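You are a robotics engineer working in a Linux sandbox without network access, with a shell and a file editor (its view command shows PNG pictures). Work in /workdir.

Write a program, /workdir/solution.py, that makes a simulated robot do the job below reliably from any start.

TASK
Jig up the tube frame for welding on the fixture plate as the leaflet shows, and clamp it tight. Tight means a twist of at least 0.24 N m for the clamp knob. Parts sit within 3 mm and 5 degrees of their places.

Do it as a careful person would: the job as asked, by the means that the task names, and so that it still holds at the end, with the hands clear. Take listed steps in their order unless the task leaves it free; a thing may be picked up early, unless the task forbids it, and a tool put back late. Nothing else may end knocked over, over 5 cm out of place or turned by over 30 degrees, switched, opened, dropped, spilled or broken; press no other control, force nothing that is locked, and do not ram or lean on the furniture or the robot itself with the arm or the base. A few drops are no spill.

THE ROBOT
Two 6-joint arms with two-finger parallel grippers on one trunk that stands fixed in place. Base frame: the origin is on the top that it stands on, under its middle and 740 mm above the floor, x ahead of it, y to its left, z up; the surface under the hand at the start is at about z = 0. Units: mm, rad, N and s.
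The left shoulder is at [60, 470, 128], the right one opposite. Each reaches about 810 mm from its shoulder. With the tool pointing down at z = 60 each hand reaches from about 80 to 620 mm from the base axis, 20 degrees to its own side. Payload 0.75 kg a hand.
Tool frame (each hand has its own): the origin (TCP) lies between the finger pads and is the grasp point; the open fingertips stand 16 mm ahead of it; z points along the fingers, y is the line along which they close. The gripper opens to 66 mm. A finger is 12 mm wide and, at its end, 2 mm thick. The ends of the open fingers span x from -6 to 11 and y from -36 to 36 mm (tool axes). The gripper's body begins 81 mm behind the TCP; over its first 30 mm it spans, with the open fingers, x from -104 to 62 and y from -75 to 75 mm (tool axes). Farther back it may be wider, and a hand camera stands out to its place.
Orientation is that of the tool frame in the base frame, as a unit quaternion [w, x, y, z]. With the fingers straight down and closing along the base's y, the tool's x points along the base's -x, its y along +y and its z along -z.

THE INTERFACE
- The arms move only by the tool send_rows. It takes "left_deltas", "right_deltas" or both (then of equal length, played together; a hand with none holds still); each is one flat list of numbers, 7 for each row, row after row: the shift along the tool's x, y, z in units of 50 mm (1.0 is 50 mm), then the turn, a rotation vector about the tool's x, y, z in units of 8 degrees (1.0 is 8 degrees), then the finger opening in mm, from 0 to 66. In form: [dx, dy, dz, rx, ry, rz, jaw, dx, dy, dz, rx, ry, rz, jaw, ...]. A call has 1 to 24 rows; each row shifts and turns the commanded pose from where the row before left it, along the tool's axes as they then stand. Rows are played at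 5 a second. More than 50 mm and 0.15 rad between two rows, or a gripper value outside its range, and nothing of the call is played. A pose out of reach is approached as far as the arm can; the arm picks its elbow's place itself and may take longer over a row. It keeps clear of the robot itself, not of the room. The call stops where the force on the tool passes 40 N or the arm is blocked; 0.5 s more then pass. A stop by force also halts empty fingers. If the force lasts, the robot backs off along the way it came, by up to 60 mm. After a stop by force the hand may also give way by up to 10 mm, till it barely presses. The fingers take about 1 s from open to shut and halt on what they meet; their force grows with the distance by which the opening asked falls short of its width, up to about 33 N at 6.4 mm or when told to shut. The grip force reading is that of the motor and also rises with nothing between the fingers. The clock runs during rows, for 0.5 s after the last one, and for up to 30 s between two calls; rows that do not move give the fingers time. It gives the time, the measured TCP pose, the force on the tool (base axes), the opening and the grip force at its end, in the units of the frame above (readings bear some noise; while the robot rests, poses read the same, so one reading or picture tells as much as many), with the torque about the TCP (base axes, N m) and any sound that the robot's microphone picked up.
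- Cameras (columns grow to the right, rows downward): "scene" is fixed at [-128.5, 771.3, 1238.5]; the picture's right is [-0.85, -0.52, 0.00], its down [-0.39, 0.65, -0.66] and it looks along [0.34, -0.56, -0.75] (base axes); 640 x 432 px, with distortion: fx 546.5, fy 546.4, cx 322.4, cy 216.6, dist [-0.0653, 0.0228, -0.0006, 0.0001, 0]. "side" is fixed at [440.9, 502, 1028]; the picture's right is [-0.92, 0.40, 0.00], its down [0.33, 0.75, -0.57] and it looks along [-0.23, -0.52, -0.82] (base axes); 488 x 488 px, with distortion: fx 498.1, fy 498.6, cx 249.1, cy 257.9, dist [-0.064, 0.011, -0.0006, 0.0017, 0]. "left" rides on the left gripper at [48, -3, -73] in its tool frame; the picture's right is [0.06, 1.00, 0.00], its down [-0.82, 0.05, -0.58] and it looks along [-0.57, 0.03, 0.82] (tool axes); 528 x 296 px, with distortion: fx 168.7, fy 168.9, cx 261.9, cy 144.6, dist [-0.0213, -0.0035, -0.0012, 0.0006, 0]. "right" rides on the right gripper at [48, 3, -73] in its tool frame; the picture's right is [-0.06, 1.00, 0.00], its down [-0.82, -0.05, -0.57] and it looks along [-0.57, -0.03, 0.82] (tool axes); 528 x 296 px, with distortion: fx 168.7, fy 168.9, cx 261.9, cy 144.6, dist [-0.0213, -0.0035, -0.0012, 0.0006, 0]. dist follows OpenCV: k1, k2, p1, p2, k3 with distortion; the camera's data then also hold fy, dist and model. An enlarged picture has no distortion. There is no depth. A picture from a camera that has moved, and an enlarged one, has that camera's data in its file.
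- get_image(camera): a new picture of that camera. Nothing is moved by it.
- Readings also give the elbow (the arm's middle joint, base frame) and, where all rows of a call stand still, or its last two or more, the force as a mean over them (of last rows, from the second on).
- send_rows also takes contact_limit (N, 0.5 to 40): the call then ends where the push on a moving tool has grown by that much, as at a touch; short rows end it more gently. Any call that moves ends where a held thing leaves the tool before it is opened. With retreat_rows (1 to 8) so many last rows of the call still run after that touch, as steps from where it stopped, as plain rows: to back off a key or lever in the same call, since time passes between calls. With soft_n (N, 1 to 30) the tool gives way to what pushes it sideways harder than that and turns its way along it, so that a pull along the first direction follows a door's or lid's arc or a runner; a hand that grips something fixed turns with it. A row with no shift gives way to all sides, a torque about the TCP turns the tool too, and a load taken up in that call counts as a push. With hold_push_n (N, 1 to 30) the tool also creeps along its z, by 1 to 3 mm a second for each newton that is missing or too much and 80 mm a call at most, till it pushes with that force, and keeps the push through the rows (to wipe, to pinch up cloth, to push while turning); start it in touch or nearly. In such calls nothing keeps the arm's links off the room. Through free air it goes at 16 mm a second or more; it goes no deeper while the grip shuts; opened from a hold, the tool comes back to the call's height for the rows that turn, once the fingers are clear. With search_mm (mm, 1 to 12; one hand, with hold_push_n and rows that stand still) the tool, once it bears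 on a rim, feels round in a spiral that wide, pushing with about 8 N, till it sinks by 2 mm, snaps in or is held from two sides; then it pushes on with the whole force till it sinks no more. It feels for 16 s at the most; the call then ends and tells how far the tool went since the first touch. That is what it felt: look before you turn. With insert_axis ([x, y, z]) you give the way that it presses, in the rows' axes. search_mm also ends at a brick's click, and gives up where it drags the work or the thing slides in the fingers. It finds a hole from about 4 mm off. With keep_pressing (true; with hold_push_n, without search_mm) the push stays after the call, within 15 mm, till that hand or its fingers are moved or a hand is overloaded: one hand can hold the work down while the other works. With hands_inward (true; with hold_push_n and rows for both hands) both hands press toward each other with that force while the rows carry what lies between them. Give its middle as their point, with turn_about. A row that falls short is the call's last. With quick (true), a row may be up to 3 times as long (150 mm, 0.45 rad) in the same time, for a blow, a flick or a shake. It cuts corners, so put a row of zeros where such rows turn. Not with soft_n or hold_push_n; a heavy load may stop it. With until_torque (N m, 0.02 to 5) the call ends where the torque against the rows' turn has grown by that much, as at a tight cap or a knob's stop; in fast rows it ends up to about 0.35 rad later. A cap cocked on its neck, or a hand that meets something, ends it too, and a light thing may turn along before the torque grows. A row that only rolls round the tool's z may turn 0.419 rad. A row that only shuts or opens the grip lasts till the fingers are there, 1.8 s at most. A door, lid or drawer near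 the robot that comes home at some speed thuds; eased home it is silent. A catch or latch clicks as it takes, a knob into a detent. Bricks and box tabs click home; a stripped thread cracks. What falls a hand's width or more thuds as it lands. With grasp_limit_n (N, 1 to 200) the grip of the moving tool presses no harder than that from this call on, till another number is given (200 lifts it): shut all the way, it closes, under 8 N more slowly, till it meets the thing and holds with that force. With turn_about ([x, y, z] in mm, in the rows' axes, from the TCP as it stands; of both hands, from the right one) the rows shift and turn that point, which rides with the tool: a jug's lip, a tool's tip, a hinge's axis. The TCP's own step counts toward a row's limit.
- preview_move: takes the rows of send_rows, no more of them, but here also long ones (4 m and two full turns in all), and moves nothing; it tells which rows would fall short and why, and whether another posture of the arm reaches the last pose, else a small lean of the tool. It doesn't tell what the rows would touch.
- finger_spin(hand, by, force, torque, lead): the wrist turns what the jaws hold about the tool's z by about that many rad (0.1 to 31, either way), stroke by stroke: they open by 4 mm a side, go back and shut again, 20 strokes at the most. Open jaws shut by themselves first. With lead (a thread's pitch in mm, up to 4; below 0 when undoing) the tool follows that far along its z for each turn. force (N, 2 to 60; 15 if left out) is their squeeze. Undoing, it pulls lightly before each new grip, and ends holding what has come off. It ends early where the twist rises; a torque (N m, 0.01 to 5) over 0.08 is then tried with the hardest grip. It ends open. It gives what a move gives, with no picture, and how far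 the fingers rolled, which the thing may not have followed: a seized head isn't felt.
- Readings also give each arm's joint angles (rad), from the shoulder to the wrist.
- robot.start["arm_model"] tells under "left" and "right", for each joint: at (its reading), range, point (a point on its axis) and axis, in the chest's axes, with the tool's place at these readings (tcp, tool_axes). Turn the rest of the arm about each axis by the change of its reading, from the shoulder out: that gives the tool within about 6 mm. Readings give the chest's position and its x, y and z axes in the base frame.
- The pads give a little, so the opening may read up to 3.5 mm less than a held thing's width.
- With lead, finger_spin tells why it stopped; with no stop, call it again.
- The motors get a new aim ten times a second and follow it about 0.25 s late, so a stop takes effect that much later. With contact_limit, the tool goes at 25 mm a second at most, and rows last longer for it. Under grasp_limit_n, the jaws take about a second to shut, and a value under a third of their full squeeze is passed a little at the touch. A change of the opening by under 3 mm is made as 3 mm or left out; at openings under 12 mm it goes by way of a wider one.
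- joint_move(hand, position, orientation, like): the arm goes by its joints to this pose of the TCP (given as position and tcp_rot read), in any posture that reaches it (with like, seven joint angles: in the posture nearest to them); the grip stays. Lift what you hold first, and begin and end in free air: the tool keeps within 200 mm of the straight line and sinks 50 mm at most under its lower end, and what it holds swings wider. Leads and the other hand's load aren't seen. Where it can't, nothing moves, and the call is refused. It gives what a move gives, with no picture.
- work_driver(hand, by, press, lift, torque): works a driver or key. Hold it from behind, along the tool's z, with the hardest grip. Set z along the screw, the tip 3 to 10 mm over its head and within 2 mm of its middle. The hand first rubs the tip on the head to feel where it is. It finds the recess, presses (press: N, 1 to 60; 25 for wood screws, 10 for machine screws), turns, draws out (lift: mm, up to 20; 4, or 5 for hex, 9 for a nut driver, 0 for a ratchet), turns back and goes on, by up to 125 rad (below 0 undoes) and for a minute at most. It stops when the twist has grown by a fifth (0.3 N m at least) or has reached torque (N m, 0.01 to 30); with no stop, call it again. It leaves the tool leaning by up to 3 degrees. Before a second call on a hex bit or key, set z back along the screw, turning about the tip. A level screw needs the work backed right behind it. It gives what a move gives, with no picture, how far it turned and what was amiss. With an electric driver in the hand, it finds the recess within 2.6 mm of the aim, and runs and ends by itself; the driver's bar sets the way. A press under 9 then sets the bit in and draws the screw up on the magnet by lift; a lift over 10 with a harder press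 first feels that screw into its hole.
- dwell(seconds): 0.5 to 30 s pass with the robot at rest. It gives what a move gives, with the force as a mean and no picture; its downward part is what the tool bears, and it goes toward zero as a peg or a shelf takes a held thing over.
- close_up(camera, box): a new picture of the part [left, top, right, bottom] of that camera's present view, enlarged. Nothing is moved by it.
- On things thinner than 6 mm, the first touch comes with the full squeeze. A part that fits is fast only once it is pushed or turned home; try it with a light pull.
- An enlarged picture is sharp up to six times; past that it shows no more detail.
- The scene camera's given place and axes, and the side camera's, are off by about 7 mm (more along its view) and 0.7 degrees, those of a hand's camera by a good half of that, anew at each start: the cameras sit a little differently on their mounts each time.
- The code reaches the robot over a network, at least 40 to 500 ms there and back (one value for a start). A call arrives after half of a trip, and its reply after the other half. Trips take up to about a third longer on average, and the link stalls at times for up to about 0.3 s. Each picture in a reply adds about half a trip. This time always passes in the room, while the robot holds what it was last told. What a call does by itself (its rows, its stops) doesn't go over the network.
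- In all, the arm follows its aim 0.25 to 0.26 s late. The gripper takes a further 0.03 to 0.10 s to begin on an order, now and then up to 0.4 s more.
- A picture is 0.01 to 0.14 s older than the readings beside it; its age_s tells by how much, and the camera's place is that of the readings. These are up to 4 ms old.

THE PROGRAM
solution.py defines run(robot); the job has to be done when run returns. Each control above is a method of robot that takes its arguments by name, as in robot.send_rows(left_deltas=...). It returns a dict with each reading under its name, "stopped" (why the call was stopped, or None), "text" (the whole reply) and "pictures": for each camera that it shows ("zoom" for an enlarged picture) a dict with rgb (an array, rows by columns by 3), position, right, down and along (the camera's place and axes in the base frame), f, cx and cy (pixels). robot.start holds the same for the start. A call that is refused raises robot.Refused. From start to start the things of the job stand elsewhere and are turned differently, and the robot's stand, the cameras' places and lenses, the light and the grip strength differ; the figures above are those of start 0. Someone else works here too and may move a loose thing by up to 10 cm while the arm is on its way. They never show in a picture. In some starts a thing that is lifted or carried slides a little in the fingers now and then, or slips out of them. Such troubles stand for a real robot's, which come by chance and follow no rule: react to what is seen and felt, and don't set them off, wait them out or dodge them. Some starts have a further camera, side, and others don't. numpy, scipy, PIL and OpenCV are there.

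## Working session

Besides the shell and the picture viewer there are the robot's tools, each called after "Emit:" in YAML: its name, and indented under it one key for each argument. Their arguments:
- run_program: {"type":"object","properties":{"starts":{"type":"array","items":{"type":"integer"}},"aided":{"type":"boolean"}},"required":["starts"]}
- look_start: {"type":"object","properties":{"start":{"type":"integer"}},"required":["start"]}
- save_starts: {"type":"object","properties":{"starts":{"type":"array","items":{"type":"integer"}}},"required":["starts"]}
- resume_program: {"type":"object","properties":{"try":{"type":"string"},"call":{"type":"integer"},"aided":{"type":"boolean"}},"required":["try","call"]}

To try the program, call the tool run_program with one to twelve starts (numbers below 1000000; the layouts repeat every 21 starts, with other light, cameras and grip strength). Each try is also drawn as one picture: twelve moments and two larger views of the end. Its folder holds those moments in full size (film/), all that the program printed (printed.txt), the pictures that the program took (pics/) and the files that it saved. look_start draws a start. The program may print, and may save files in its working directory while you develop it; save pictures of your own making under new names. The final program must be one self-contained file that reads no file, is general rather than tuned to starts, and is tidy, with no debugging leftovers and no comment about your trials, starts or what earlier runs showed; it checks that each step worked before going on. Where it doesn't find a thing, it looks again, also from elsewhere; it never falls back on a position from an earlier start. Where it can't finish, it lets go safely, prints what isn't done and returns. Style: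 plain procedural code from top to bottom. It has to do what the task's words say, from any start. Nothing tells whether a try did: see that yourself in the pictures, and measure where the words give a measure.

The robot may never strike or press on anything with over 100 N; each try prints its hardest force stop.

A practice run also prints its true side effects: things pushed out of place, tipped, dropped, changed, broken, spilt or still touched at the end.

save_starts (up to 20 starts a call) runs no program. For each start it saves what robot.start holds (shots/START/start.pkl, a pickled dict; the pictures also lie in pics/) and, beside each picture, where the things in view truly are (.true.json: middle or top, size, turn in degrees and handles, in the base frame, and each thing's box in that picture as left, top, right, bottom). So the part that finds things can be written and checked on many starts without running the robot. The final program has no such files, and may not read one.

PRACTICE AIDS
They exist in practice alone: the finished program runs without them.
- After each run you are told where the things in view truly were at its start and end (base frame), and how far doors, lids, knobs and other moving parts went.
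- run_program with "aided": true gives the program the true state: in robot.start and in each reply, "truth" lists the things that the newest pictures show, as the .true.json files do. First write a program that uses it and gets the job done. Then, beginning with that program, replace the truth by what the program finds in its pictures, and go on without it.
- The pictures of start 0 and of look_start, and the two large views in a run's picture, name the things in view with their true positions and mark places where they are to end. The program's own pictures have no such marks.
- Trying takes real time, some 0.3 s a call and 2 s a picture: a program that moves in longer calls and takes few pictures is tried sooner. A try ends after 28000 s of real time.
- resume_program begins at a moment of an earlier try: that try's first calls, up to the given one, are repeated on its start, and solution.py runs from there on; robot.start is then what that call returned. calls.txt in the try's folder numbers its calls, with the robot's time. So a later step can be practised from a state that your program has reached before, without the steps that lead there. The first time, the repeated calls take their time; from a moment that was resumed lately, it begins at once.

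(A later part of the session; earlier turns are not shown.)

```bash
cd /workdir && cat src/c_parts.py src/d_calib.py src/e_spot.py
```

```text
# ---------------------------------------------------------------- the things of the job

PLATE_TOP, RACK_TOP = 32.0, 20.0
HOLES = np.array([(x, y, 0.0) for x in range(-100, 101, 50) for y in range(-125, 126, 50)])
BUSHES = (HOLES[:, 0] == 0) & (np.abs(HOLES[:, 1]) == 75)

FINGER = [solid_of([(x, y, z) for back, front, thick, z in levels for x in (back, front) for y in (0, thick)])
          for levels in ([(-2, 11, 2, 16), (-22, 25, 22, -45)], [(-25, 29, 23, -42), (-25, 29, 26, -85)])]


def lobes(radius, z):
    """An outline of the knob's six-lobed head."""
    angle = (np.arange(48) + 0.5) * np.pi / 24
    points = [np.c_[np.cos(at), np.sin(at), 0 * at] * (radius * (1 + np.cos(6 * at) / 15))[:, None]
              for at in (angle, angle + 0.01)]
    ahead = points[1] - points[0]
    return np.c_[points[0] + [0, 0, z], ahead / np.linalg.norm(ahead, axis=1)[:, None]]


def bar(half_x, half_y, height, *marks):
    return SimpleNamespace(edges=np.concatenate([rectangle(half_x, half_y, 0), *marks]),
                           solids=[block(half_x, half_y, -height, 0)], cylinders=[])


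# The origin of each thing is the middle of its top, and its x runs along its length.
SHAPES = {
    "plate": SimpleNamespace(
        edges=np.concatenate([circle(9.5 if bush else 8.17, 0, x, y, 20) for (x, y, _), bush in zip(HOLES, BUSHES)]),
        solids=[block(125, 150, -PLATE_TOP, -1.2)], cylinders=[]),
    "stop": SimpleNamespace(
        edges=np.concatenate([circle(10.5, 0), circle(12, -1.5), circle(12, -20)]),
        solids=[drum(11.9, -20, -1.5)], cylinders=[(12, -19, -2)]),
    "fence": bar(75, 12, 13, circle(5, 0, -50, count=24), circle(5, 0, 50, count=24)),
    "long tube": bar(112, 12, 25),
    "short tube": bar(62, 12, 25),
    "strap": bar(85, 11, 10, circle(5.85, 0)),
    "knob": SimpleNamespace(
        edges=np.concatenate([lobes(15.5, 0), lobes(18, -3), lobes(18, -13),
                              circle(10.3, -27), circle(4.7, -64.6), circle(3.3, -67.8)]),
        solids=[drum(14.4, -13, 0), drum(16.7, -13, -3), drum(10, -27, -24), drum(4.6, -64.5, -27), drum(3.2, -67.7, -64)],
        cylinders=[(4.85, -63, -30)]),
}


def thing(kind, place, score=1.0):
    return SimpleNamespace(kind=kind, pose=place, score=score)


# ---------------------------------------------------------------- finding the plate and calibrating the arms

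BENCH_CORNER, BENCH_SIZE = np.array([40.0, -640.0]), np.array([560.0, 940.0])


def peaks(score, size, floor):
    found = np.argwhere((score == ndimage.maximum_filter(score, size)) & (score > floor))
    return found[np.argsort(-score[tuple(found.T)])]


def spot_plate(view):
    """The plate's pose from its grid of holes, or None unless all four sides of the grid are seen."""
    top, seen = from_above(view, BENCH_CORNER, BENCH_SIZE, PLATE_TOP, 2)
    grey = np.log(top + 0.004).mean(2)
    dark = seen * (ndimage.gaussian_filter(grey, 6) - ndimage.gaussian_filter(grey, 2))
    near = ndimage.gaussian_filter(ndimage.maximum_filter(np.clip(dark, 0.1, 0.4), 5), 1.5)
    best_score = 0
    for yaw, scale in itertools.product(range(-45, 46, 3), (0.92, 0.96, 1, 1.04, 1.08)):
        offsets = np.round(carry(turn(z=yaw), HOLES[~BUSHES])[:, :2] * scale / 2).astype(int)
        score = sum(np.roll(near, -offset, (0, 1)) for offset in offsets)[50:-50, 60:-60]
        if score.max() > best_score:
            middle = np.add(np.unravel_index(score.argmax(), score.shape), (50, 60))
            best_score, cells = score.max(), middle + offsets
            guess = shift(*(BENCH_CORNER + 2 * middle), PLATE_TOP) @ turn(z=yaw)
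    holes, spots = [], []
    for hole, cell in zip(HOLES[~BUSHES], cells):
        patch = dark[max(cell[0] - 6, 0):cell[0] + 7, max(cell[1] - 6, 0):cell[1] + 7]
        if patch.shape == (13, 13) and patch[1:-1, 1:-1].max() >= max(patch.max(), 0.2):
            holes.append(hole)
            spots.append([*(BENCH_CORNER + 2 * (cell - 6 + np.unravel_index(patch.argmax(), patch.shape))), PLATE_TOP])
    if len(holes) < 16:
        return None
    holes, pixels = np.array(holes), project(view, spots)
    fit = least_squares(lambda six: (project(view, carry(guess @ nudge(six), holes)) - pixels).ravel(),
                        np.zeros(6), loss="cauchy", x_scale=[1, 1, 1, 0.003, 0.003, 0.003])
    holes = holes[np.hypot(*fit.fun.reshape(-1, 2).T) < 2]
    sides = [(holes[:, axis] == end).sum() for axis, end in ((0, -100), (0, 100), (1, -125), (1, 125))]
    return guess @ nudge(fit.x) if min(sides) >= 2 else None


def search_shift(views, kind, start, moves, others):
    """Of the given small moves of a thing, the pose whose edges lie best on those of the views."""
    scores = np.zeros(len(moves))
    for view in views:
        edges = edges_in_view(view, kind, start, others)
        edges = edges[::1 + len(edges) // 200]
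        soft = cv2.GaussianBlur(view.image, (0, 0), 1.3)
        level = np.linalg.norm(cv2.GaussianBlur(view.image, (0, 0), 2.5), axis=2, keepdims=True) + 0.015
        slope_y, slope_x = [slope / level for slope in np.gradient(soft, axis=(0, 1))]
        if len(edges):
            places = inverse(view.pose) @ start @ np.array(moves)
            pixels, ahead = [to_pixels(view, points @ places[:, :3, :3].transpose(0, 2, 1) + places[:, None, :3, 3])
                             for points in (edges[:, :3], edges[:, :3] + 0.1 * edges[:, 3:])]
            along = (ahead - pixels) / (np.linalg.norm(ahead - pixels, axis=2, keepdims=True) + 1e-9)
            across = sample(slope_x, pixels) * along[..., 1:] - sample(slope_y, pixels) * along[..., :1]
            scores += (np.tanh(np.linalg.norm(across, axis=2) / 0.12) * in_frame(view, pixels, 1)).sum(1)
    return start @ moves[scores.argmax()]


def sight_plate(arm, plate, view, start, others=(), doubt=0.0):
    """Fit the plate in a view and keep what that tells about the arm. Gives whether it was seen."""
    if doubt:
        steps = np.arange(-doubt, doubt + 0.1, 1.5)
        start = search_shift([view], "plate", start, [shift(x, y) for x in steps for y in steps], others)
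    reaches = (4, 3, 2, 1.5, 1, 0.7) if doubt else (1.5, 1, 0.7)
    fit = fit_pose([view], "plate", start, np.array([3, 3, 3, 1, 1, 1]) * (3 if doubt else 0.5), others, reaches)
    if fit.count < 40 or fit.share < 0.6:
        return False
    floor = np.diag(np.r_[np.full(3, 0.12), np.radians([0.03] * 3)] ** 2)
    doubts = np.linalg.inv(fit.information + np.eye(6) * 1e-4) + floor
    arm.sightings.append((view.angles, view.read, inverse(view.pose) @ fit.pose, np.linalg.cholesky(np.linalg.inv(doubts)).T))
    between_holes = carry(fit.pose, list(itertools.product(range(-75, 76, 50), range(-100, 101, 50), [0])))
    pixels = project(view, between_holes[visible(view, between_holes, others)])
    greys = np.log(sample(cv2.blur(view.image, (5, 5)), pixels[None])[0] + 0.002)
    arm.greys = np.r_[arm.greys, greys - greys[:, 1:2]]
    recalibrate(arm, plate)
    return True


def recalibrate(arm, plate):
    """Find the joint offsets, sag, camera mount and stand that explain all sightings of the plate."""
    def errors(known):
        rows = [weight @ six_of(inverse(true_tool(arm, angles, known) @ read @ nudge(known[MOUNT]) @ seen) @ plate.pose)
                for angles, read, seen, weight in arm.sightings]
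        return np.concatenate(rows + [known / CALIBRATION_SPREAD])

    arm.calibration = least_squares(errors, arm.calibration, x_scale=CALIBRATION_SPREAD, max_nfev=6).x


# Poses from which each arm sights the plate: the tool's place from the plate's middle, then yaw, pitch and roll.
SIGHTS = {
    "right": [((-45, 0, 130), 0, 0, 0), ((0, 0, 70), 0, 25, 0), ((0, -70, 70), 90, -15, 0), ((70, -70, 70), 90, 20, 0),
              ((-60, 80, 70), -90, 20, 0), ((-60, -60, 70), 0, -25, -20), ((20, 80, 70), 0, 0, 20)],
    "left": [((-20, 170, 150), -90, -15, 0), ((0, 150, 70), -90, -25, 0), ((-50, 150, 70), -20, 0, -20),
             ((30, 170, 70), -140, -10, 15), ((0, 170, 80), -90, 0, 0), ((-70, 140, 70), 10, 10, -25)]}
HOME = {"left": hand_pose((300, 440, 240)), "right": hand_pose((300, -400, 240))}


def find_plate(arm):
    """Look for the plate from above the bench, and from elsewhere if need be."""
    for position in ((220, -215, 280), (160, -200, 280), (280, -200, 260), (220, -130, 250), (220, -300, 280)):
        move(arm, hand_pose(position), rest=2)
        view = look(arm)
        seen = spot_plate(view)
        if seen is not None:
            plate = thing("plate", shift(*seen[:2, 3], PLATE_TOP) @ turn(z=heading(seen)))
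            if sight_plate(arm, plate, view, seen, doubt=3):
                return plate
    raise Trouble("the fixture plate was not found")


def calibrate(arm, plate):
    """Sight the plate from several sides to learn where the arm's tool and camera truly are."""
    for offset, *angles in SIGHTS[arm.name]:
        goal = hand_pose(plate.pose[:3, 3] + offset, *angles)
        if angles_for(arm, goal) is not None:
            move(arm, goal, rest=2)
            if arm.sightings:
                sight_plate(arm, plate, look(arm, (100, 0, 428, 184)), plate.pose, doubt=12)
            else:
                view = look(arm)
                seen = spot_plate(view)
                if seen is not None:
                    sight_plate(arm, plate, view, seen, doubt=3)
    if len(arm.sightings) < 3:
        raise Trouble("the %s arm could not be calibrated on the plate" % arm.name)
    if arm.name == "right":
        x, y, z, yaw = arm.calibration[STAND]
        plate.pose = inverse(nudge([x, y, 0, 0, 0, yaw])) @ plate.pose
        arm.calibration[STAND] = 0, 0, z, 0


# ---------------------------------------------------------------- spotting the parts

# Half length, half width and the height of the top where each kind of part is laid out.
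SIZES = {"stop": (12, 12, 40), "fence": (75, 12, 33), "long tube": (112, 12.5, 25), "short tube": (62, 12.5, 25),
         "strap": (85, 11, 10), "knob": (18, 18, 75)}
TUBES = ("long tube", "short tube")
ROUND = ("stop", "knob")


def likeness(colours, white, kind):
    """How well each pixel has the colour of this kind of thing, from 0 to 1."""
    red, green, blue = np.moveaxis(np.log(colours + 0.002) - white, -1, 0)
    warm, yellow = red - green, green - blue
    if kind == "stop":
        margin = np.minimum(yellow - warm - 0.72, 0.9 - warm)
    elif kind == "knob":
        margin = np.minimum(warm - 0.95 + 0.5 * (colours[..., 0] > 0.93), yellow - 1.2)
    elif kind == "fence":
        margin = warm - yellow - 0.5
    elif kind == "strap":
        margin = -np.maximum(warm, yellow) - 0.4
    elif kind == "wood":
        margin = np.minimum(np.minimum(yellow - 0.3, 0.9 - warm), 0.35 - np.abs(yellow - warm - 0.3))
    else:
        margin = np.minimum(0.22 - np.abs(warm), 0.33 - np.abs(yellow))
    return np.clip(0.5 + margin / 0.2, 0, 1)


def template(kind):
    """Points on a part's top, and four groups of points just outside it."""
    length, width, _ = SIZES[kind]
    if kind in ROUND:
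        core = np.r_[circle(0.3 * width, 0, count=4), circle(0.72 * width, 0, count=8)]
        return core[:, :3], circle(width + 7, 0, count=24)[:, :3].reshape(4, 6, 3)
    core = np.array([(x, y, 0) for x in np.linspace(5 - length, length - 5, 10) for y in (-5, 5)])
    sides = [[(x, side * (width + 7), 0) for x in np.linspace(8 - length, length - 8, 6)] for side in (-1, 1)]
    ends = [[(side * (length + 8), y, 0) for y in np.linspace(-5, 5, 6)] for side in (-1, 1)]
    return core, np.array(sides + ends)


def spot(view, kind, middle, reach, others, z=None):
    """Scored poses at which a part of this kind may lie, within reach of a point."""
    length, _, laid_out = SIZES[kind]
    z = laid_out if z is None else z
    corner = np.asarray(middle[:2]) - reach - length - 12
    top, seen = from_above(view, corner, np.full(2, 2 * (reach + length + 12)), z, 2, others)
    like, bright = likeness(top, view.white, kind), np.log(top[..., 1] + 0.002)
    if kind in TUBES and seen.any():
        like *= bright > np.median(bright[seen]) - 1.3
    layers = cv2.GaussianBlur(np.dstack([like * seen, bright * seen, seen]).astype(np.float32), (0, 0), 1.2)
    stride = 1 if kind in ROUND else 2
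    stands_out = np.maximum(like - cv2.blur(like, (30, 30)), bright - cv2.blur(bright, (30, 30)))
    cells = stride * np.argwhere(((layers[..., 0] > 0.6) & (stands_out > 0.15))[::stride, ::stride])
    cells = cells[np.linalg.norm(corner + 2 * cells - middle[:2], axis=1) < reach][:30000]
    if not len(cells):
        return []
    core, outside = template(kind)
    yaws = [0] if kind in ROUND else np.arange(-90, 90, 3)
    scores = []
    for yaw in yaws:
        inner, outer = [sample(layers, cells[:, None, ::-1] + carry(turn(z=yaw), points.reshape(-1, 3))[:, 1::-1] / 2)
                        for points in (core, outside)]
        inner, outer = inner.mean(1), outer.reshape(-1, 4, 6, 3)
        colour, shown = inner[:, 0] / (inner[:, 2] + 1e-3), outer[..., 2].mean(2)
        contrast = colour[:, None] - outer[..., 0].mean(2) / (shown + 1e-3)
        if kind in TUBES and z > PLATE_TOP + 10:
            around = np.where(outer[..., 2] > 0.5, outer[..., 1] / (outer[..., 2] + 1e-3), -9).max(2)
            contrast = np.maximum(contrast, 1.5 * ((inner[:, 1] / (inner[:, 2] + 1e-3))[:, None] - around))
        contrast = np.clip(contrast, 0, 1) * shown + 0.3 * (1 - shown)
        scores.append(colour ** 2 * inner[:, 2] * (0.7 * contrast.mean(1) + 0.3 * contrast.min(1)))
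    best, score = np.argmax(scores, axis=0), np.max(scores, axis=0)
    return strongest([thing(kind, shift(*(corner + 2 * cells[k]), z) @ turn(z=yaws[best[k]]), score[k])
                      for k in np.argsort(-score)[:400] if score[k] > 0.3])


def overlap(first, second):
    """Whether two parts, seen from above, take up the same place."""
    points = carry(inverse(second.pose) @ first.pose, template(first.kind)[0])
    return (np.abs(points[:, :2]) < SIZES[second.kind][:2]).all(1).mean() > 0.15


def strongest(things):
    """Of findings that are rivals for one place, the best."""
    kept = []
    for found in sorted(things, key=lambda found: -found.score):
        if not any(alike(found, other) and overlap(found, other) for other in kept):
            kept.append(found)
    return kept


def alike(first, second):
    return first.kind == second.kind or first.kind in TUBES and second.kind in TUBES


def shows_colour(view, part, others):
    """How much of a part's top has its colour in this view, or None where most of the top is hidden."""
    points = carry(part.pose, template(part.kind)[0])
    seen = visible(view, points, others)
    if seen.mean() < 0.6:
        return None
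    return likeness(sample(view.image, project(view, points[seen])[None]), view.white, part.kind).mean()


def note(job, view, middle, reach, kinds=tuple(SIZES)):
    """Bring the list of loose parts up to date with what this view shows round a point."""
    screens = job.placed + [job.plate]
    for part in list(job.loose):
        colour = shows_colour(view, part, screens)
        if colour is not None and np.linalg.norm(part.pose[:2, 3] - view.pose[:2, 3]) < 260 and colour < 0.4:
            job.loose = [other for other in job.loose if other is not part]
    for kind in sorted(kinds, key=lambda kind: -SIZES[kind][2]):
        knobs = [part for part in job.loose if part.kind == "knob" and kind == "stop"]
        found = spot(view, kind, middle, reach, screens + knobs)
        job.loose = strongest(job.loose + [part for part in found if part.score > 0.5 and on_bench(job, part)])


def on_bench(job, part):
    x, y = part.pose[:2, 3]
    clear_of_robot = min(np.hypot(x - arm.points[0][0], y - arm.points[0][1]) for arm in (job.left, job.right)) > 140
    return clear_of_robot and 60 < x < 620 and job.right.wall < y < (330 if part.kind in TUBES else 200)


def spot_wall(view):
    """Where the wood of the bench ends on the right and the wall stands, or None."""
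    corner = np.array([240.0, -680.0])
    top, seen = from_above(view, corner, (320, 160), 0, 2)
    yellow = np.minimum(np.log((top[..., 1] + 0.002) / (top[..., 2] + 0.002)) + view.white[2], 0.7)
    shown = seen.sum(0) > 20
    rise = ndimage.gaussian_filter1d((yellow * seen).sum(0) / np.maximum(seen.sum(0), 1), 2, order=1)
    rise *= ndimage.minimum_filter1d(shown, 11)
    return corner[1] + 2 * rise.argmax() if rise.max() > 0.02 else None


def vantage(arm, point, yaw, height=265):
    """A pose from which the camera sees a strip of the bench through this point, clear of the fingers."""
    for pitch, lift in itertools.product((10, 0, -10, -20), (height, height - 60)):
        ahead = 48 - lift * np.tan(np.radians(10 - pitch))
        goal = shift(*point, lift - 75) @ turn(z=yaw) @ hand_pose((ahead, 0, 0), 0, pitch)
        if angles_for(arm, goal) is not None and min(goal[1, 3], carry(goal, [0, 0, -100])[1]) > -505:
            return goal
    return None


# The strips of the bench, each with the arm that looks at it and the way its camera faces.
STRIPS = [("right", (470, -170), 0), ("right", (330, -530), 90), ("right", (330, -430), 90), ("right", (290, -10), 90),
          ("left", (300, 70), -90), ("left", (300, 180), -90), ("right", (130, -200), 0),
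          ("right", (300, -300), 90), ("right", (300, -150), 90), ("left", (300, 280), -90)]
```

```bash
cd /workdir && cat src/f_hand.py
```

```text
# ---------------------------------------------------------------- keeping clear

PAD = np.array([3.5, 0.0, 8.0])


def hand_points(gap):
    """Points on the outside of the gripper, in the tool's frame."""
    levels = [(-2 - 20 * share, 11 + 14 * share, 2 + 22 * share, 16 - 61 * share) for share in np.linspace(0, 1, 9)]
    finger = np.array([(x, gap / 2 + y, z) for back, front, thick, z in levels + [(-25, 29, 26, -62)]
                       for x in np.linspace(back, front, 4) for y in (0, thick)])
    body = np.array([(37, 30, -81), (-37, 30, -81), (20, 75, -81), (-20, 75, -81), (28, 52, -81), (-28, 52, -81),
                     (62, 12, -81), (55, 12, -62), (-70, 22, -95), (-104, 22, -95), (-104, 22, -150)])
    half = np.r_[finger, body]
    return np.r_[half, half * [1, -1, 1]]


def part_points(kind):
    """Points on the outside of a part, in its own frame."""
    length, width, _ = SIZES[kind]
    return np.array(list(itertools.product(np.linspace(-length, length, int(length / 6) + 1), (-width, 0, width),
                                           (0, -HEIGHTS[kind]))))


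def clearance(job, points, skip=None):
    """How far these points of the base frame stay from the bench, the wall and all known things."""
    least = min(points[:, 2].min() + 5, points[:, 1].min() - job.right.wall - 6)
    for other in job.loose + job.placed + [job.plate]:
        if other is not skip:
            local = carry(inverse(other.pose), points)
            for solid in SHAPES[other.kind].solids:
                least = min(least, (local @ solid[:, :3].T + solid[:, 3]).max(1).min())
    return least


def room_for_fingers(job, kind, tool, skip=None):
    """The room that the hand has round a part, and the opening that gives it."""
    width = 2 * SIZES[kind][1]
    return max((min(clearance(job, np.concatenate([carry(shift(z=lift) @ tool, hand_points(width + spare))
                                                   for lift in (0, 8)]), skip), spare / 2 - 1.5, 4), width + spare)
               for spare in (20, 14, 10, 7))


def held_pose(arm):
    return where(arm) @ arm.grip


def travel(job, arm, goal, jaw=None):
    """Go to a pose by a way that is high enough for the hand and what it holds."""
    start = where(arm)
    points = hand_points(max(arm.gap, jaw or 0))
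    if arm.held:
        points = np.r_[points, carry(arm.grip, part_points(arm.held.kind))]
    ends = start, goal
    for height in np.arange(min(start[2, 3], goal[2, 3]), 200, 10):
        raised = [shift(z=max(0, height - end[2, 3])) @ end for end in (start, goal)]
        if any(angles_for(arm, end) is None for end in raised):
            break
        ends = raised
        swept = np.concatenate([carry(step, points) for step in steps_to(*ends, 15)])
        if clearance(job, swept[swept[:, 1] > job.right.wall + 50]) > 32:
            break
    corners = [ends[0]] * int(ends[0][2, 3] > start[2, 3] + 3)
    if any(angles_for(arm, step) is None for step in steps_to(*ends, 40)):
        corners.append(shift(x=50) @ between(*ends, 0.5))
    corners += [ends[1]] * int(ends[1][2, 3] > goal[2, 3] + 3)
    move(arm, *corners, goal, jaw=jaw, rest=2)


def take_turn(job, arm):
    """Send the other arm home, so that this one has the bench to itself."""
    other = job.left if arm is job.right else job.right
    if np.linalg.norm(miss(HOME[other.name], where(other))[:3]) > 30:
        climb = 150 - where(other)[2, 3]
        if climb > 0:
            play(other, steps_to(other.aim, shift(z=climb) @ other.aim, 30))
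        move(other, HOME[other.name])


# ---------------------------------------------------------------- looking for parts

def survey(job, arm, point, yaw):
    goal = vantage(arm, point, yaw)
    if goal is not None:
        take_turn(job, arm)
        travel(job, arm, goal, OPEN)
        view = look(arm)
        note(job, view, np.array(point), 330)


def find_wall(arm):
    for x in (430, 370, 490):
        move(arm, hand_pose((x, -450, 210), 0, 10), rest=2)
        wall = spot_wall(look(arm))
        if wall is not None:
            return wall
    raise Trouble("the wall on the right was not found")


def find(job, kind, near):
    """The loose part of this kind that is nearest to a point; where none is known, the bench is searched."""
    for name, point, yaw in [(None, None, None)] + sorted(STRIPS, key=lambda strip: np.hypot(*(strip[1] - near[:2]))):
        if name:
            survey(job, getattr(job, name), point, yaw)
        parts = [part for part in job.loose if part.kind == kind]
        if parts:
            return min(parts, key=lambda part: np.linalg.norm(part.pose[:2, 3] - near[:2]) - 1000 * min(part.score, 0.8))
    raise Trouble("no %s was found" % kind)


def outline(kind, place):
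    return carry(place, part_points(kind))


def examine(job, arm, part):
    """Look at a part from where the hand is and measure its pose. Gives whether it was there."""
    others = [other for other in job.loose if other is not part] + job.placed + [job.plate]
    wide = look(arm)
    found = spot(wide, part.kind, part.pose[:3, 3], 25, job.placed + [job.plate], part.pose[2, 3])
    if not found:
        job.loose = [other for other in job.loose if other is not part]
        note(job, wide, part.pose[:3, 3], 160)
        return False
    start = found[0].pose
    points = outline(part.kind, start)
    distances = np.linalg.norm(points - wide.pose[:3, 3], axis=1)
    views = [look_at(arm, points[distances < distances.min() + 45], 12)] + [wide] * (part.kind not in ROUND)
    yaws = {"stop": [0], "knob": range(0, 60, 6)}.get(part.kind, (-2, -1, 0, 1, 2))
    steps = np.arange(-6, 6.1, 1.0)
    start = search_shift(views, part.kind, start, [shift(x, y) @ turn(z=yaw) for x in steps for y in steps
                                                   for yaw in yaws], others)
    fit = fit_pose(views, part.kind, start, np.array([3, 3, 0.3, 0.01, 0.01, 0.01 if part.kind == "stop" else 3]), others)
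    part.pose, part.score = fit.pose, 1.0
    DEBUG("examine", part.kind, fit, views)
    return fit.share > 0.25


# ---------------------------------------------------------------- picking up

HEIGHTS = {"stop": 34, "fence": 27, "long tube": 25, "short tube": 25, "strap": 10, "knob": 68}

# How far under a part's top the middle of the pads goes, and the grips to try: place along the part and pitch.
DEPTHS = {"stop": 9.5, "fence": 3, "long tube": 7, "short tube": 1.5, "strap": 0.5, "knob": 7}
GRIPS = {"stop": [(0, 0), (0, 12), (0, 20)], "knob": [(0, -35), (0, -42), (0, -48), (0, 18), (0, 26)],
         "fence": [(10, 0), (0, 0), (16, 0), (-10, 0), (-16, 0), (10, 20), (0, -20)],
         "long tube": [(0, 0), (10, 0), (-10, 0), (0, 20), (0, -20), (22, 0), (-22, 0), (22, 15), (-22, -15),
                       (34, 0), (-34, 0), (34, 20), (-34, -20), (46, 20), (-46, -20)],
         "short tube": [(18, 0), (8, 10), (0, 0), (-15, 0), (0, -20), (28, 0), (18, 20), (-28, 0), (-18, -20)],
         "strap": [(0, 0), (15, 0), (-15, 0), (0, 20), (0, -20), (35, 0), (-35, 0), (30, 20), (-30, -20)]}


def grasp_of(kind, offset, pitch, yaw=0):
    """The tool's pose in the part's frame."""
    lower = PAD[2] * (np.cos(np.radians(pitch)) - 1) + 7 * abs(np.sin(np.radians(pitch)))
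    return turn(z=yaw) @ hand_pose((-offset, 0, lower - DEPTHS[kind]), 0, pitch) @ shift(*-PAD)


def comfortable(arm, goal):
    return -goal[2, 2] > 0.5 and abs(facing(goal)) < 150 and all(
        angles_for(arm, shift(z=lift) @ goal) is not None for lift in (0, 70))


def plan_grasp(job, arm, part, goal):
    """Choose how to hold a part so that it can be both taken and set down at the goal.
    Gives the grasp, the opening and the goal, turned to suit; or None."""
    if part.kind in ROUND:
        turns = [yaw - heading(part.pose) for yaw in (90, 120, 60, -90, -60, -120, 30, 0, -30, 145, -145)]
    else:
        turns = sorted((0, 180), key=lambda yaw: abs(wrap(heading(part.pose) + yaw - 30)))
    best, best_room = None, 0.2
    for (offset, pitch), yaw in itertools.product(GRIPS[part.kind], turns):
        grasp = grasp_of(part.kind, offset, pitch, yaw)
        room, opening = room_for_fingers(job, part.kind, part.pose @ grasp, part)
        if room > best_room + 0.3 and comfortable(arm, part.pose @ grasp):
            ends = [goal @ turn(z=end) for end in range(0, 360, 30 if part.kind in ROUND else 180)]
            for end in sorted(ends, key=lambda end: abs(facing(end @ grasp) - 0.9 * facing(part.pose @ grasp))):
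                least = min(room, 3 + room_for_fingers(job, part.kind, end @ grasp, part)[0])
                if least > max(best_room + 0.3, min(room, 3) - 0.01) and comfortable(arm, end @ grasp):
                    best, best_room = (grasp, opening, end), least
        if best_room >= 4:
            break
    return best


def viewpoint(arm, kind, place, grasp):
    """A pose above a grasp from which the camera sees the whole part."""
    tool = place @ grasp
    level = shift(*place[:3, 3]) @ turn(z=facing(tool))
    for lift in (50, 35):
        goal = shift(z=lift + 0.25 * SIZES[kind][0]) @ tool
        camera = carry(inverse(level) @ goal, arm.mount[:3, 3])
        first_seen = camera[0] + camera[2] * np.tan(np.radians(3) - np.arcsin(-level[:3, 0] @ goal[:3, 2]))
        for share in (1, 0.5, 0):
            back = shift(*level[:3, 0] * share * min(0, -SIZES[kind][0] - 5 - first_seen)) @ goal
            if angles_for(arm, back) is not None:
                return back
    return shift(z=35) @ tool


def reach_down(arm, tool, height):
    """Come down on a grasp from a height above it, and make up what friction holds back."""
    move(arm, shift(z=height) @ tool, pace=12, rest=2)
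    if np.linalg.norm(miss(tool, where(arm))[:2]) > 1.3:
        move(arm, shift(z=height - 4) @ tool, pace=12, rest=2)
    move(arm, tool, pace=8, rest=2, learn=False)
    for _ in range(3):
        short = miss(where(arm), tool)[2]
        if short < 1.2 or arm.push > 12:
            break
        play(arm, [shift(z=-min(short, 4)) @ arm.aim] * 3)
    if miss(where(arm), tool)[2] > 3.5:
        raise Trouble("something is in the way of the fingers")


def pick_up(job, arm, part, goal):
    """Take a part so that it can be set down at the goal. Gives the goal, turned to suit the grip."""
    take_turn(job, arm)
    arm.trim = np.eye(4)
    plan = plan_grasp(job, arm, part, goal)
    for _ in range(3):
        if plan is None:
            raise Trouble("there is no room to take the " + part.kind)
        tool = part.pose @ plan[0]
        travel(job, arm, viewpoint(arm, part.kind, part.pose, plan[0]), max(plan[1], 44))
        if not examine(job, arm, part):
            raise Trouble("the %s is not where it was" % part.kind)
        plan = plan_grasp(job, arm, part, goal)
        if plan and np.abs(miss(part.pose @ plan[0], tool) * [1, 1, 1, 20, 20, 20]).max() < 25:
            break
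    else:
        raise Trouble("the %s could not be measured" % part.kind)
    grasp, opening, goal = plan
    move(arm, shift(z=DEPTHS[part.kind] + 24) @ part.pose @ grasp, jaw=opening, rest=0)
    reach_down(arm, part.pose @ grasp, DEPTHS[part.kind] + 16)
    before = miss(part.pose @ grasp, where(arm))
    play(arm, [arm.aim], jaw=0)
    if abs(arm.gap - 2 * SIZES[part.kind][1] + 1) > 3:
        raise Trouble("the fingers missed the " + part.kind)
    job.loose = [other for other in job.loose if other is not part]
    off = six_of(inverse(where(arm)) @ part.pose @ grasp)
    arm.held, arm.grip = part, nudge(off * [1, 0, 1, 0, 1, 0]) @ inverse(grasp)
    DEBUG("grasp", part.kind, before[:3], off * [1, 1, 1, 57, 57, 57], arm.gap, "pitch %.0f yaw %.0f" % (np.degrees(np.arccos(-grasp[2, 2])), facing(where(arm))))
    feel_grip(arm, lifted=False)
    move(arm, shift(z=LIFTS[part.kind]) @ where(arm), pace=6, rest=0)
    return goal


LIFTS = {"stop": 20, "fence": 20, "long tube": 12, "short tube": 12, "strap": 12, "knob": 50}


def feel_grip(arm, lifted=True):
    """Measure how the held part lies in the fingers, also where it has slid since it was lifted. Gives the view."""
    kind, start = arm.held.kind, held_pose(arm)
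    view = look_at(arm, outline(kind, start), 10)
    pads = inverse(arm.grip) @ shift(*PAD)
    spread = np.array([0.4 if kind == "long tube" else 1.2, 1, 0.5, 0.2, 0.3, 0.3])
    reaches = (2.5, 1.5, 1, 0.7, 0.6)
    fit = kept = slid = fit_pose([view], kind, start, spread, (), reaches, about=pads)
    if lifted:
        slides = [pads @ shift(x, 0, z) @ turn(y=pitch) @ inverse(pads) for x in np.arange(-6, 6.1, 1.5)
                  for z in np.arange(-4.5, 12.1, 1.5) for pitch in np.arange(-18, 18.1, 2 if kind == "stop" else 1)]
        slid = fit_pose([view], kind, search_shift([view], kind, start, slides, ()), spread * [4, 1, 8, 1, 20, 1], (),
                        reaches[1:], start, pads)
        fit = slid if slid.share > kept.share + 0.12 else kept
    LOG[-1]["grip"] = (kind, arm.grip, lifted)
    DEBUG("grip" if fit is kept else "SLID", kind, fit, [view], d6(inverse(pads) @ inverse(start) @ fit.pose @ pads), "/ %.2f %.2f" % (kept.share, slid.share))
    arm.grip = inverse(where(arm)) @ fit.pose
    return view


# ---------------------------------------------------------------- setting down

def trim_to_plate(job, arm):
    """Correct what is left of the arm's error by the holes that the camera sees from here."""
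    view = look(arm, (80, 0, 448, 206))
    others = job.placed + job.loose + ([thing(arm.held.kind, held_pose(arm))] if arm.held else [])
    fit = fit_pose([view], "plate", job.plate.pose, np.array([1, 1, 0.7, 0.15, 0.15, 0.2]), others, (2, 1.5, 1, 0.7, 0.5))
    DEBUG("trim", "plate", fit, [view], d6(inverse(job.plate.pose) @ fit.pose))
    if fit.count > 25 and fit.share > 0.6:
        arm.trim = job.plate.pose @ inverse(fit.pose) @ arm.trim


def off_seat(arm, goal):
    """How far the ends of the held part's underside are from their places, in the goal's frame."""
    kind = arm.held.kind
    ends = np.array([(side * SIZES[kind][0] * (kind not in ROUND), 0, -HEIGHTS[kind]) for side in (-1, 1)])
    return carry(inverse(goal) @ held_pose(arm), ends) - ends


def bring(arm, goal, **options):
    """Bring the held part to a pose. Gives how far it stays above that."""
    move(arm, goal @ inverse(arm.grip), rest=2, **options)
    DEBUG("bring", arm.held.kind, off_seat(arm, goal).ravel(), arm.push)
    return miss(where(arm), goal @ inverse(arm.grip))[2]


def wiggle(arm, goal):
    """Stir the held part under a light push. Gives how far it then stays above a pose."""
    middle = arm.aim
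    pivot = shift(*held_pose(arm)[:3, 3])
    twist = 0 if arm.held.kind in ROUND else 0.6
    play(arm, [shift(radius * np.cos(k * np.pi / 3), radius * np.sin(k * np.pi / 3))
               @ pivot @ turn(z=twist * np.sin(k * np.pi / 2)) @ inverse(pivot) @ middle
               for radius in (2, 3.5) for k in range(6)] + [middle] * 2)
    DEBUG("wiggle", arm.held.kind, off_seat(arm, goal).ravel(), arm.push)
    return miss(where(arm), goal @ inverse(arm.grip))[2]


def way_in(job, kind, goal):
    """The poses through which a part goes to its seat, from the last one in free air on. A tube goes in with
    one end first and is pushed against what that end meets; a knob first goes through the hole of its strap."""
    if kind in TUBES:
        end = shift(SIZES[kind][0], 0, -HEIGHTS[kind])
        steps = {"long tube": [(-4, 20, 4.5), (-4, 11, 4.5), (-4, 2, 4.5), (3, 2, 4.5), (2, 1, 0)],
                 "short tube": [(-3, 28, 6), (-3, 16, 6), (2, 16, 6), (1.5, 14, 0), (0, 6, 0)]}[kind]
        return [goal @ shift(x, 0, z) @ end @ turn(y=tilt) @ inverse(end) for x, z, tilt in steps]
    if kind == "knob":
        hole = shift(*miss(strap_at(job, goal).pose, goal)[:2])
        return [shift(z=height) @ hole @ goal for height in (37, 31.5)] + [shift(z=height) @ goal for height in (22, 12, 3)]
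    return [shift(z=height) @ goal for height in ([2.5] if kind == "strap" else [16.5, 9, 2])]


def strap_at(job, place):
    return min((part for part in job.placed if part.kind == "strap"), key=lambda part: np.linalg.norm(miss(part.pose, place)[:2]))


def seat(job, arm, goal):
    """Carry the held part to its place on the plate and push it home."""
    kind = arm.held.kind
    travel(job, arm, shift(z=28) @ way_in(job, kind, goal)[0] @ inverse(arm.grip))
    for aside in ((0, 0), (0, 0), (0, 0), (0, 1), (0, -1), (1, 0), (-1, 0), (0, 0)):
        bring(arm, shift(z=10) @ way_in(job, kind, goal)[0], pace=15)
        trim_to_plate(job, arm)
        view = feel_grip(arm)
        if kind == "knob":
            strap = strap_at(job, goal)
            fit = fit_pose([view], "strap", strap.pose, np.array([2, 2, 0.1, 0.01, 0.01, 1]), [thing(kind, held_pose(arm))])
            DEBUG("strap", kind, fit, [view], d6(inverse(strap.pose) @ fit.pose))
            strap.pose = fit.pose
        hover, *stages = [shift(*aside) @ step for step in way_in(job, kind, goal)]
        for again in range(3):
            if again:
                bring(arm, shift(z=12) @ hover, pace=15, learn=False)
            bring(arm, hover, pace=5)
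            if np.abs(off_seat(arm, hover)[:, :2] * [0.5 if kind in TUBES else 1, 1]).max() < 1.1:
                break
        home = shift(*aside, -PUSH) @ goal
        if all(bring(arm, stage, pace=4, learn=False) < room or kind != "knob" and wiggle(arm, stage) < room
               for stage, room in [(stage, 2.5) for stage in stages] + [(home, PUSH + 2)]):
            return
    raise Trouble("the %s does not go into its place" % kind)


PUSH = 2.5


def let_go(job, arm):
    """Take the push off, open the fingers and draw them up."""
    kind, arm.held = arm.held.kind, None
    start = where(arm)
    move(arm, start, rest=0)
    play(arm, [arm.aim], jaw=min(room_for_fingers(job, kind, start)[1], 2 * SIZES[kind][1] + 14))
    move(arm, shift(z=DEPTHS[kind] + 16) @ start, pace=8, rest=0)


def measure(job, arm, kind, place):
    """Fit a part that is expected at this place on the plate."""
    view = look_at(arm, outline(kind, place), 12)
    if kind == "knob":
        steps = (-2, -1, 0, 1, 2)
        place = search_shift([view], kind, place, [shift(x, y, z) @ turn(z=yaw) for x in steps for y in steps
                                                   for z in (-2, -1, 0) for yaw in range(0, 60, 6)], ())
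    spread = np.array([2, 2, 2, 1, 1, 0.01 if kind == "stop" else 3])
    fit = fit_pose([view], kind, place, spread, [other for other in job.placed if other.kind != "knob" or kind != "knob"])
    DEBUG("measure", kind, fit, [view], d6(inverse(place) @ fit.pose), carry(inverse(job.plate.pose), fit.pose[:3, 3]))
    return fit


def sits(job, arm, kind, goal, grasp):
    """The measured pose of a part that is seen to lie in its place, else None."""
    arm.trim = np.eye(4)
    move(arm, viewpoint(arm, kind, goal, grasp), jaw=max(arm.jaw, 44), rest=2)
    fit = measure(job, arm, kind, goal)
    off = six_of(inverse(goal) @ fit.pose)
    if fit.share > 0.3 and np.linalg.norm(off[:2]) < 2.5 and abs(off[2]) < 2.5:
        return shift(*fit.pose[:2, 3], goal[2, 3]) @ turn(z=heading(fit.pose))
    return None


# ---------------------------------------------------------------- tightening

KNOB_SEATED = 61.7
TIGHT = 0.42
STROKE = 2.75


def roll(arm, by, step, **options):
    """Turn the wrist alone, by so many rad in steps. Gives whether a rising twist ended it."""
    count = int(np.ceil(abs(by) / step))
    aims = [arm.aim @ turn(z=np.degrees(by * (k + 1) / count)) for k in range(count)]
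    return bool(play(arm, aims + aims[-1:] * 3, **options)["stopped"])


def tighten(job, arm, knob):
    """Screw a knob down stroke by stroke, until its collar is on the strap and it takes the full twist."""
    x, y = knob.pose[:2, 3] - arm.points[0][:2]
    upright = hand_pose(knob.pose[:3, 3] + [0, 0, 1.5], np.degrees(np.arctan2(y, x)))
    move(arm, shift(z=30) @ upright, jaw=50)
    reach_down(arm, upright, 18)
    try:
        for _ in range(14):
            roll(arm, -STROKE - arm.angles[5], 0.41)
            knob.pose = shift(*measure(job, arm, "knob", knob.pose).pose[:3, 3])
            play(arm, [shift(z=np.clip(1.5 - miss(where(arm), knob.pose)[2], -3, 3)) @ arm.aim] * 2)
            play(arm, [arm.aim], jaw=0)
            firm = knob.pose[2, 3] < PLATE_TOP + KNOB_SEATED + 2.5
            if roll(arm, 2 * STROKE - 1, 0.1 if firm else 0.4, until_torque=0.15):
                while arm.twist < TIGHT and arm.angles[5] < STROKE:
                    roll(arm, 0.06 if arm.twist > 0.15 else 0.15, 0.15)
                    DEBUG("twist", "knob", float(arm.angles[5]), "%.2f" % arm.twist, arm.gap)
            tight = arm.twist >= TIGHT
            play(arm, [arm.aim], jaw=50)
            if tight and firm:
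                return
        raise Trouble("the knob does not get tight")
    finally:
        play(arm, [arm.aim], jaw=50)
        play(arm, [shift(z=lift) @ arm.aim for lift in (15, 30, 45)])
        roll(arm, -arm.angles[5] or 0.01, 0.41)
```

```bash
cd /workdir && cat src/g_job.py dev_common.py exp6.py exp7.py off.py ed.py build.sh
```

```text
# ---------------------------------------------------------------- the job

# The leaflet's steps: each part with the place of its top on the plate and its turn.
STEPS = ([("stop", x, y, 20, 0) for x, y in ((100, 75), (-100, 75), (-50, 25), (50, -25), (100, -75), (-100, -75))]
         + [("fence", 0, y, 13, 0) for y in (125, -125)]
         + [("long tube", x, 0, 25, 90) for x in (75, -75)]
         + [("short tube", 0, y, 25, 0) for y in (-99.3, 0, 99.3)]
         + [("strap", 0, y, 35, 0) for y in (75, -75)]
         + [("knob", 0, y, 68, 0) for y in (75, -75)])


def free_spot(job, part):
    """A clear place on the bench that both arms reach."""
    places = [shift(x, y, HEIGHTS[part.kind]) for y in range(-10, 61, 10) for x in range(190, 331, 20)]
    points = part_points(part.kind)
    for place in sorted(places, key=lambda place: -min(
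            clearance(job, carry(place, points[points[:, 2] == 0]) + [0, 0, -15], part) , 30)
            + 0.02 * np.hypot(place[0, 3] - 260, 3 * place[1, 3])):
        if all(comfortable(arm, place @ grasp_of(part.kind, 18, 0)) for arm in (job.left, job.right)):
            return place
    raise Trouble("there is no free place to hand the %s over" % part.kind)


def hand_over(job, part):
    """The left arm lays a part down where the right one reaches it."""
    arm = job.left
    goal = pick_up(job, arm, part, free_spot(job, part))
    travel(job, arm, goal @ shift(z=25) @ inverse(arm.grip))
    bring(arm, goal @ shift(z=4), pace=10)
    bring(arm, goal @ shift(z=-3), pace=4, learn=False)
    part.pose = shift(*held_pose(arm)[:2, 3], HEIGHTS[part.kind]) @ turn(z=heading(held_pose(arm)))
    let_go(job, arm)
    job.loose.append(part)


def back_off(job):
    """Let go of whatever is held and lift both hands."""
    for arm in (job.right, job.left):
        arm.held = None
        if where(arm)[2, 3] < 140:
            play(arm, [arm.aim], jaw=min(OPEN, arm.gap + 10) if arm.gap > 5 else 0)
            move(arm, shift(z=30) @ where(arm), pace=10)


def put_in_place(job, kind, goal):
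    arm, near = job.right, goal[:3, 3]
    for _ in range(4):
        try:
            part = find(job, kind, near)
            near = part.pose[:3, 3]
            if plan_grasp(job, arm, part, goal) is None:
                hand_over(job, part)
            end = pick_up(job, arm, part, goal)
            seat(job, arm, end)
            grasp = inverse(arm.grip)
            DEBUG("seated", kind, d6(inverse(end) @ held_pose(arm)))
            let_go(job, arm)
            part.pose = sits(job, arm, kind, end, grasp)
            if part.pose is not None:
                job.placed.append(part)
                return part
            raise Trouble("it does not sit")
        except Trouble as trouble:
            print("%s: %s" % (kind, str(trouble)[:60]))
            ON_TROUBLE(job, kind, trouble)
            back_off(job)
    raise Trouble("the %s could not be put in place" % kind)


def set_up(robot):
    job = SimpleNamespace(left=make_arm(robot, "left"), right=make_arm(robot, "right"), placed=[], loose=[])
    take_turn(job, job.right)
    job.plate = find_plate(job.right)
    for arm in (job.right, job.left):
        take_turn(job, arm)
        calibrate(arm, job.plate)
        if arm is job.right:
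            arm.wall = find_wall(arm)
        for name, point, yaw in STRIPS[:6]:
            if name == arm.name:
                survey(job, arm, point, yaw)
    return job


import pickle, time
np.set_printoptions(suppress=True, linewidth=200, precision=2)
LOG = []; CALLS = []; TAG = ['']
def d6(T): return six_of(T)*[1,1,1,57.3,57.3,57.3]
KIND={'round stop':'stop','fence bar':'fence','clamp strap':'strap','clamp knob':'knob','long tube':'long tube','short tube':'short tube'}
def truth_things(T):
    T=T['things'] if isinstance(T,dict) else T
    return [thing(KIND[t['name']],shift(*t['centre'][:2],t['foot_top_z'][1])@turn(z=t['yaw']+(90 if t['name']=='fence bar' else 0))) for t in T if t['name'] in KIND]
def keep(name, view, **k):
    d = dict(vars(view)); d['image'] = np.round(view.image**(1/2.2)*255).astype(np.uint8); d.update(k); d['name'] = name; d['call']=len(CALLS)
    LOG.append(d)
_play, _look = play, look
def play(arm, aims, jaw=None, **o):
    try: r = _play(arm, aims, jaw, **o)
    except Trouble as t:
        DEBUG('TROUBLE', arm.name, str(t)[:90], where(arm)[:3, 3], arm.gap, 'rows %d' % len(aims), arm.robot.last['stopped'] or ''); raise
    CALLS.append(dict(tag=TAG[0], arm=arm.name, aim=aims[-1], n=len(aims), angles=arm.angles, true=where(arm), o=o, lag=arm.lag.copy(), r={k: v for k, v in r.items() if k not in ('pictures', 'truth')}))
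    return r
def look(arm, box=None):
    v = _look(arm, box); keep(TAG[0], v, arm=arm.name, tool=where(arm), truth=arm.robot.last.get('truth'), n=arm.robot.n); return v
EXTRA = {}
class Counting:
    def __init__(s, robot): s.r = robot; s.n = 0; s.start = robot.start; s.Refused = robot.Refused
    def __getattr__(s, name):
        def call(**k):
            s.n += 1
            s.last = getattr(s.r, name)(**k)
            return s.last
        return call
def save_state(job, step):
    robot = job.right.robot
    for a in (job.left, job.right): a.robot = None
    pickle.dump((job, robot.n), open('state_%02d.pkl' % step, 'wb'))
    for a in (job.left, job.right): a.robot = robot
    DEBUG('STATE', str(step), 'call %d' % robot.n)
def load_state(robot, run, step):
    job, robot.n = pickle.load(open('/workdir/runs/%s/state_%02d.pkl' % (run, step), 'rb'))
    for a in (job.left, job.right): a.robot = robot
    EXTRA.update(plate=job.plate.pose, right=job.right.calibration, left=job.left.calibration)
    return job
def run(robot):
    try:
        experiment(Counting(robot))
    except Exception as e:
        import traceback; print('CRASH', traceback.format_exc()[-120:] if isinstance(e, Trouble) else traceback.format_exc()[-400:])
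    finally:
        pickle.dump({'log': LOG, 'extra': robot.start, 'calls': CALLS, 'more': EXTRA}, open('log.pkl', 'wb'))
VERB = {'examine','grasp','grip','trim','lower','wiggle','seated','sits'}
NOTES = []
def DEBUG(tag, kind, *a):
    s = ''
    for x in a:
        if isinstance(x, SimpleNamespace): s += ' sh%.2f n%d' % (x.share, x.count); LOG[-1].setdefault('fits', []).append((kind, x.pose))
        elif isinstance(x, list): s += ' #%d' % (len(LOG) - 1)
        elif isinstance(x, np.ndarray): s += ' [' + ' '.join('%.1f' % e for e in x) + ']'
        else: s += ' %.1f' % x if isinstance(x, float) else ' %s' % x
    NOTES.append('%d %s %s%s' % (len(CALLS), tag, kind, s))
    open('notes.txt', 'a').write(NOTES[-1] + '\n')

def ON_TROUBLE(job, kind, trouble):
    if 'slipped' in str(trouble): save_state(job, 50)
    DEBUG('FAIL', kind, str(trouble)[:80], 'call %d' % job.right.robot.n)
    r = job.right.robot.close_up(camera='scene', box=[230, 90, 510, 279]); v = view_of(r['pictures']['zoom']); keep('scene ' + kind, v)
def experiment(robot):
    job=set_up(robot);EXTRA.update(plate=job.plate.pose,right=job.right.calibration,left=job.left.calibration)
    if len(job.loose)!=17: print(job.right.wall,sorted(p.kind[:3] for p in job.loose))
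    for k,(kind,x,y,z,yaw) in enumerate(STEPS):
        save_state(job,k)
        TAG[0]=kind;part=put_in_place(job,kind,job.plate.pose@shift(x,y,z)@turn(z=yaw))
        if kind=='knob': tighten(job,job.right,part)
    take_turn(job,job.left);print('DONE')
def experiment(robot):
    job=load_state(robot,'012_start6',15)
    for k,(kind,x,y,z,yaw) in list(enumerate(STEPS))[15:]:
        TAG[0]=kind;part=put_in_place(job,kind,job.plate.pose@shift(x,y,z)@turn(z=yaw))
        if kind=='knob': tighten(job,job.right,part)
    take_turn(job,job.left);print('DONE')
import pickle,sys,time
from core import *
from show import sheet
np.set_printoptions(suppress=True,linewidth=200,precision=2)
def V(d,old=False):
    v=SimpleNamespace(**d);v.image=(v.image.astype(np.float32)/255)**2.2
    if old: v.middle=v.middle-.5
    return v
def rgb(v): return np.uint8(np.round(np.clip(v.image,0,1)**(1/2.2)*255))
def d6(T): return six_of(T)*[1,1,1,57.3,57.3,57.3]
def draw(v,items,s=2,fingers=False):
    im=cv2.resize(rgb(v),None,fx=s,fy=s,interpolation=cv2.INTER_CUBIC)
    if fingers:
        H,W=v.image.shape[:2];g=np.stack(np.meshgrid(np.arange(0,W,3),np.arange(0,H,3)),-1).reshape(-1,2)
        K=np.array([[v.focal[0],0,v.middle[0]],[0,v.focal[1],v.middle[1]],[0,0,1]])
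        n=cv2.undistortPoints(g[:,None].astype(float),K,v.lens)[:,0]
        ok=visible(v,carry(v.pose,np.c_[n,np.ones(len(n))]*300),[])
        for u in g[~ok]: im[u[1]*s,u[0]*s]=(255,0,255)
    for pts,col in items:
        for u in (project(v,pts)+.5)*s-.5 if len(pts) else []:
            if np.isfinite(u).all() and abs(u).max()<1e4: cv2.circle(im,(int(u[0]*16),int(u[1]*16)),14,col,-1,cv2.LINE_AA,4)
    return im
def model(v,kind,T,others=(),col=(0,255,0)):
    return carry(T,edges_in_view(v,kind,T,others)[:,:3]),col
def calib007(run,verbose=False):
    D=pickle.load(open(f'runs/{run}/log.pkl','rb'));arm=make_arm(SimpleNamespace(start=D['extra']),'right')
    L=[V(d,True) for d in D['log'] if d['name']!='scene']
    v=locate_view(arm,L[0]);P=spot_plate(v);plate=thing('plate',shift(*P[:2,3],PLATE_TOP)@turn(z=heading(P)))
    sight_plate(arm,plate,v,P,doubt=3)
    for v in L[1:20]:
        t=time.time();locate_view(arm,v);ok=sight_plate(arm,plate,v,plate.pose,doubt=12)
        if verbose: print(v.name,ok,d6(inverse(plate.pose)@v.pose@arm.sightings[-1][2]),round(time.time()-t,2))
    x,y,z,yaw=arm.calibration[STAND];plate.pose=inverse(nudge([x,y,0,0,0,yaw]))@plate.pose;arm.calibration[STAND]=[0,0,z,0]
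    for v in L: locate_view(arm,v)
    return D,arm,plate,L
KIND={'round stop':'stop','fence bar':'fence','clamp strap':'strap','clamp knob':'knob','long tube':'long tube','short tube':'short tube'}
def truth_things(T):
    T=T['things'] if isinstance(T,dict) else T
    return [thing(KIND[t['name']],shift(*t['centre'][:2],t['foot_top_z'][1])@turn(z=t['yaw']+(90 if t['name']=='fence bar' else 0))) for t in T if t['name'] in KIND]
def load(run): return pickle.load(open(f'v/{run}.pkl','rb'))
def load010(s):
    D=pickle.load(open(f'runs/010_start{s}/log.pkl','rb'));arms={n:make_arm(SimpleNamespace(start=D['extra']),n) for n in ('right','left')}
    for n in arms: arms[n].calibration=D['more'][n].copy()
    x,y,z,yaw=arms['right'].calibration[STAND];G=inverse(nudge([x,y,0,0,0,yaw]));plate=thing('plate',G@D['more']['plate'])
    for a in arms.values(): a.trim=G
    L=[V(d) for d in D['log']]
    for v in L: locate_view(arms[v.arm],v)
    for n,a in arms.items():
        c=[]
        for v in L:
            if v.arm==n and v.name[:3]=='cal':
                p=carry(plate.pose,[(x,y,0) for x in range(-75,76,50) for y in range(-100,101,50)]);p=p[visible(v,p,[])]
                if len(p): c+=list(np.log(sample(cv2.blur(v.image,(7,7)),project(v,p)[None])[0]))
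        c=np.array(c);a.white=np.median(c-c[:,1:2],axis=0)
    for v in L: v.white=arms[v.arm].white
    return D,arms,plate,L,truth_things(D['extra']['truth'])
def loadrun(run,state=None):
    import glob
    D=pickle.load(open(f'runs/{run}/log.pkl','rb'));L=[V(d) for d in D['log']]
    f=sorted(glob.glob(f'runs/{run}/state_*.pkl'))
    if state is not None: f=[f'runs/{run}/state_%02d.pkl'%state]
    return D,L,(pickle.load(open(f[-1],'rb'))[0] if f else None)
def fits(L,idx,cols=3,scale=.5,s=2):
    sheet([draw(L[i],[model(L[i],a,T) for a,T in getattr(L[i],'fits',[])],s=s) for i in idx],[f'{i} {L[i].name} c{L[i].call}' for i in idx],cols=cols,scale=scale)
def track(L,name,near,tol=15):
    last=None
    for i,v in enumerate(L):
        for t in getattr(v,'truth',None) or []:
            if t['name']==name and np.hypot(t['centre'][0]-near[0],t['centre'][1]-near[1])<tol:
                c=(t['centre'],t['yaw'],t['tilt'])
                if c!=last: print('#%d c%d'%(i,v.call),v.name,*c)
                last=c
def to_mine(job): return job.plate.pose@inverse(shift(300,-200,32))
def sub(f,a,b,n=1):
    s=open(f).read();assert s.count(a)>=1,(f,a);open(f,'w').write(s.replace(a,b) if n==0 else s.replace(a,b,n))
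def cut(f,a,b,new):
    s=open(f).read();i=s.index(a);j=s.index(b,i+1) if b else len(s);open(f,'w').write(s[:i]+new+s[j:])
#!/bin/bash
cat src/*.py dev_common.py $1 > solution.py
cat src/*.py > core.py
python3 -c "import ast;ast.parse(open('solution.py').read())"
```

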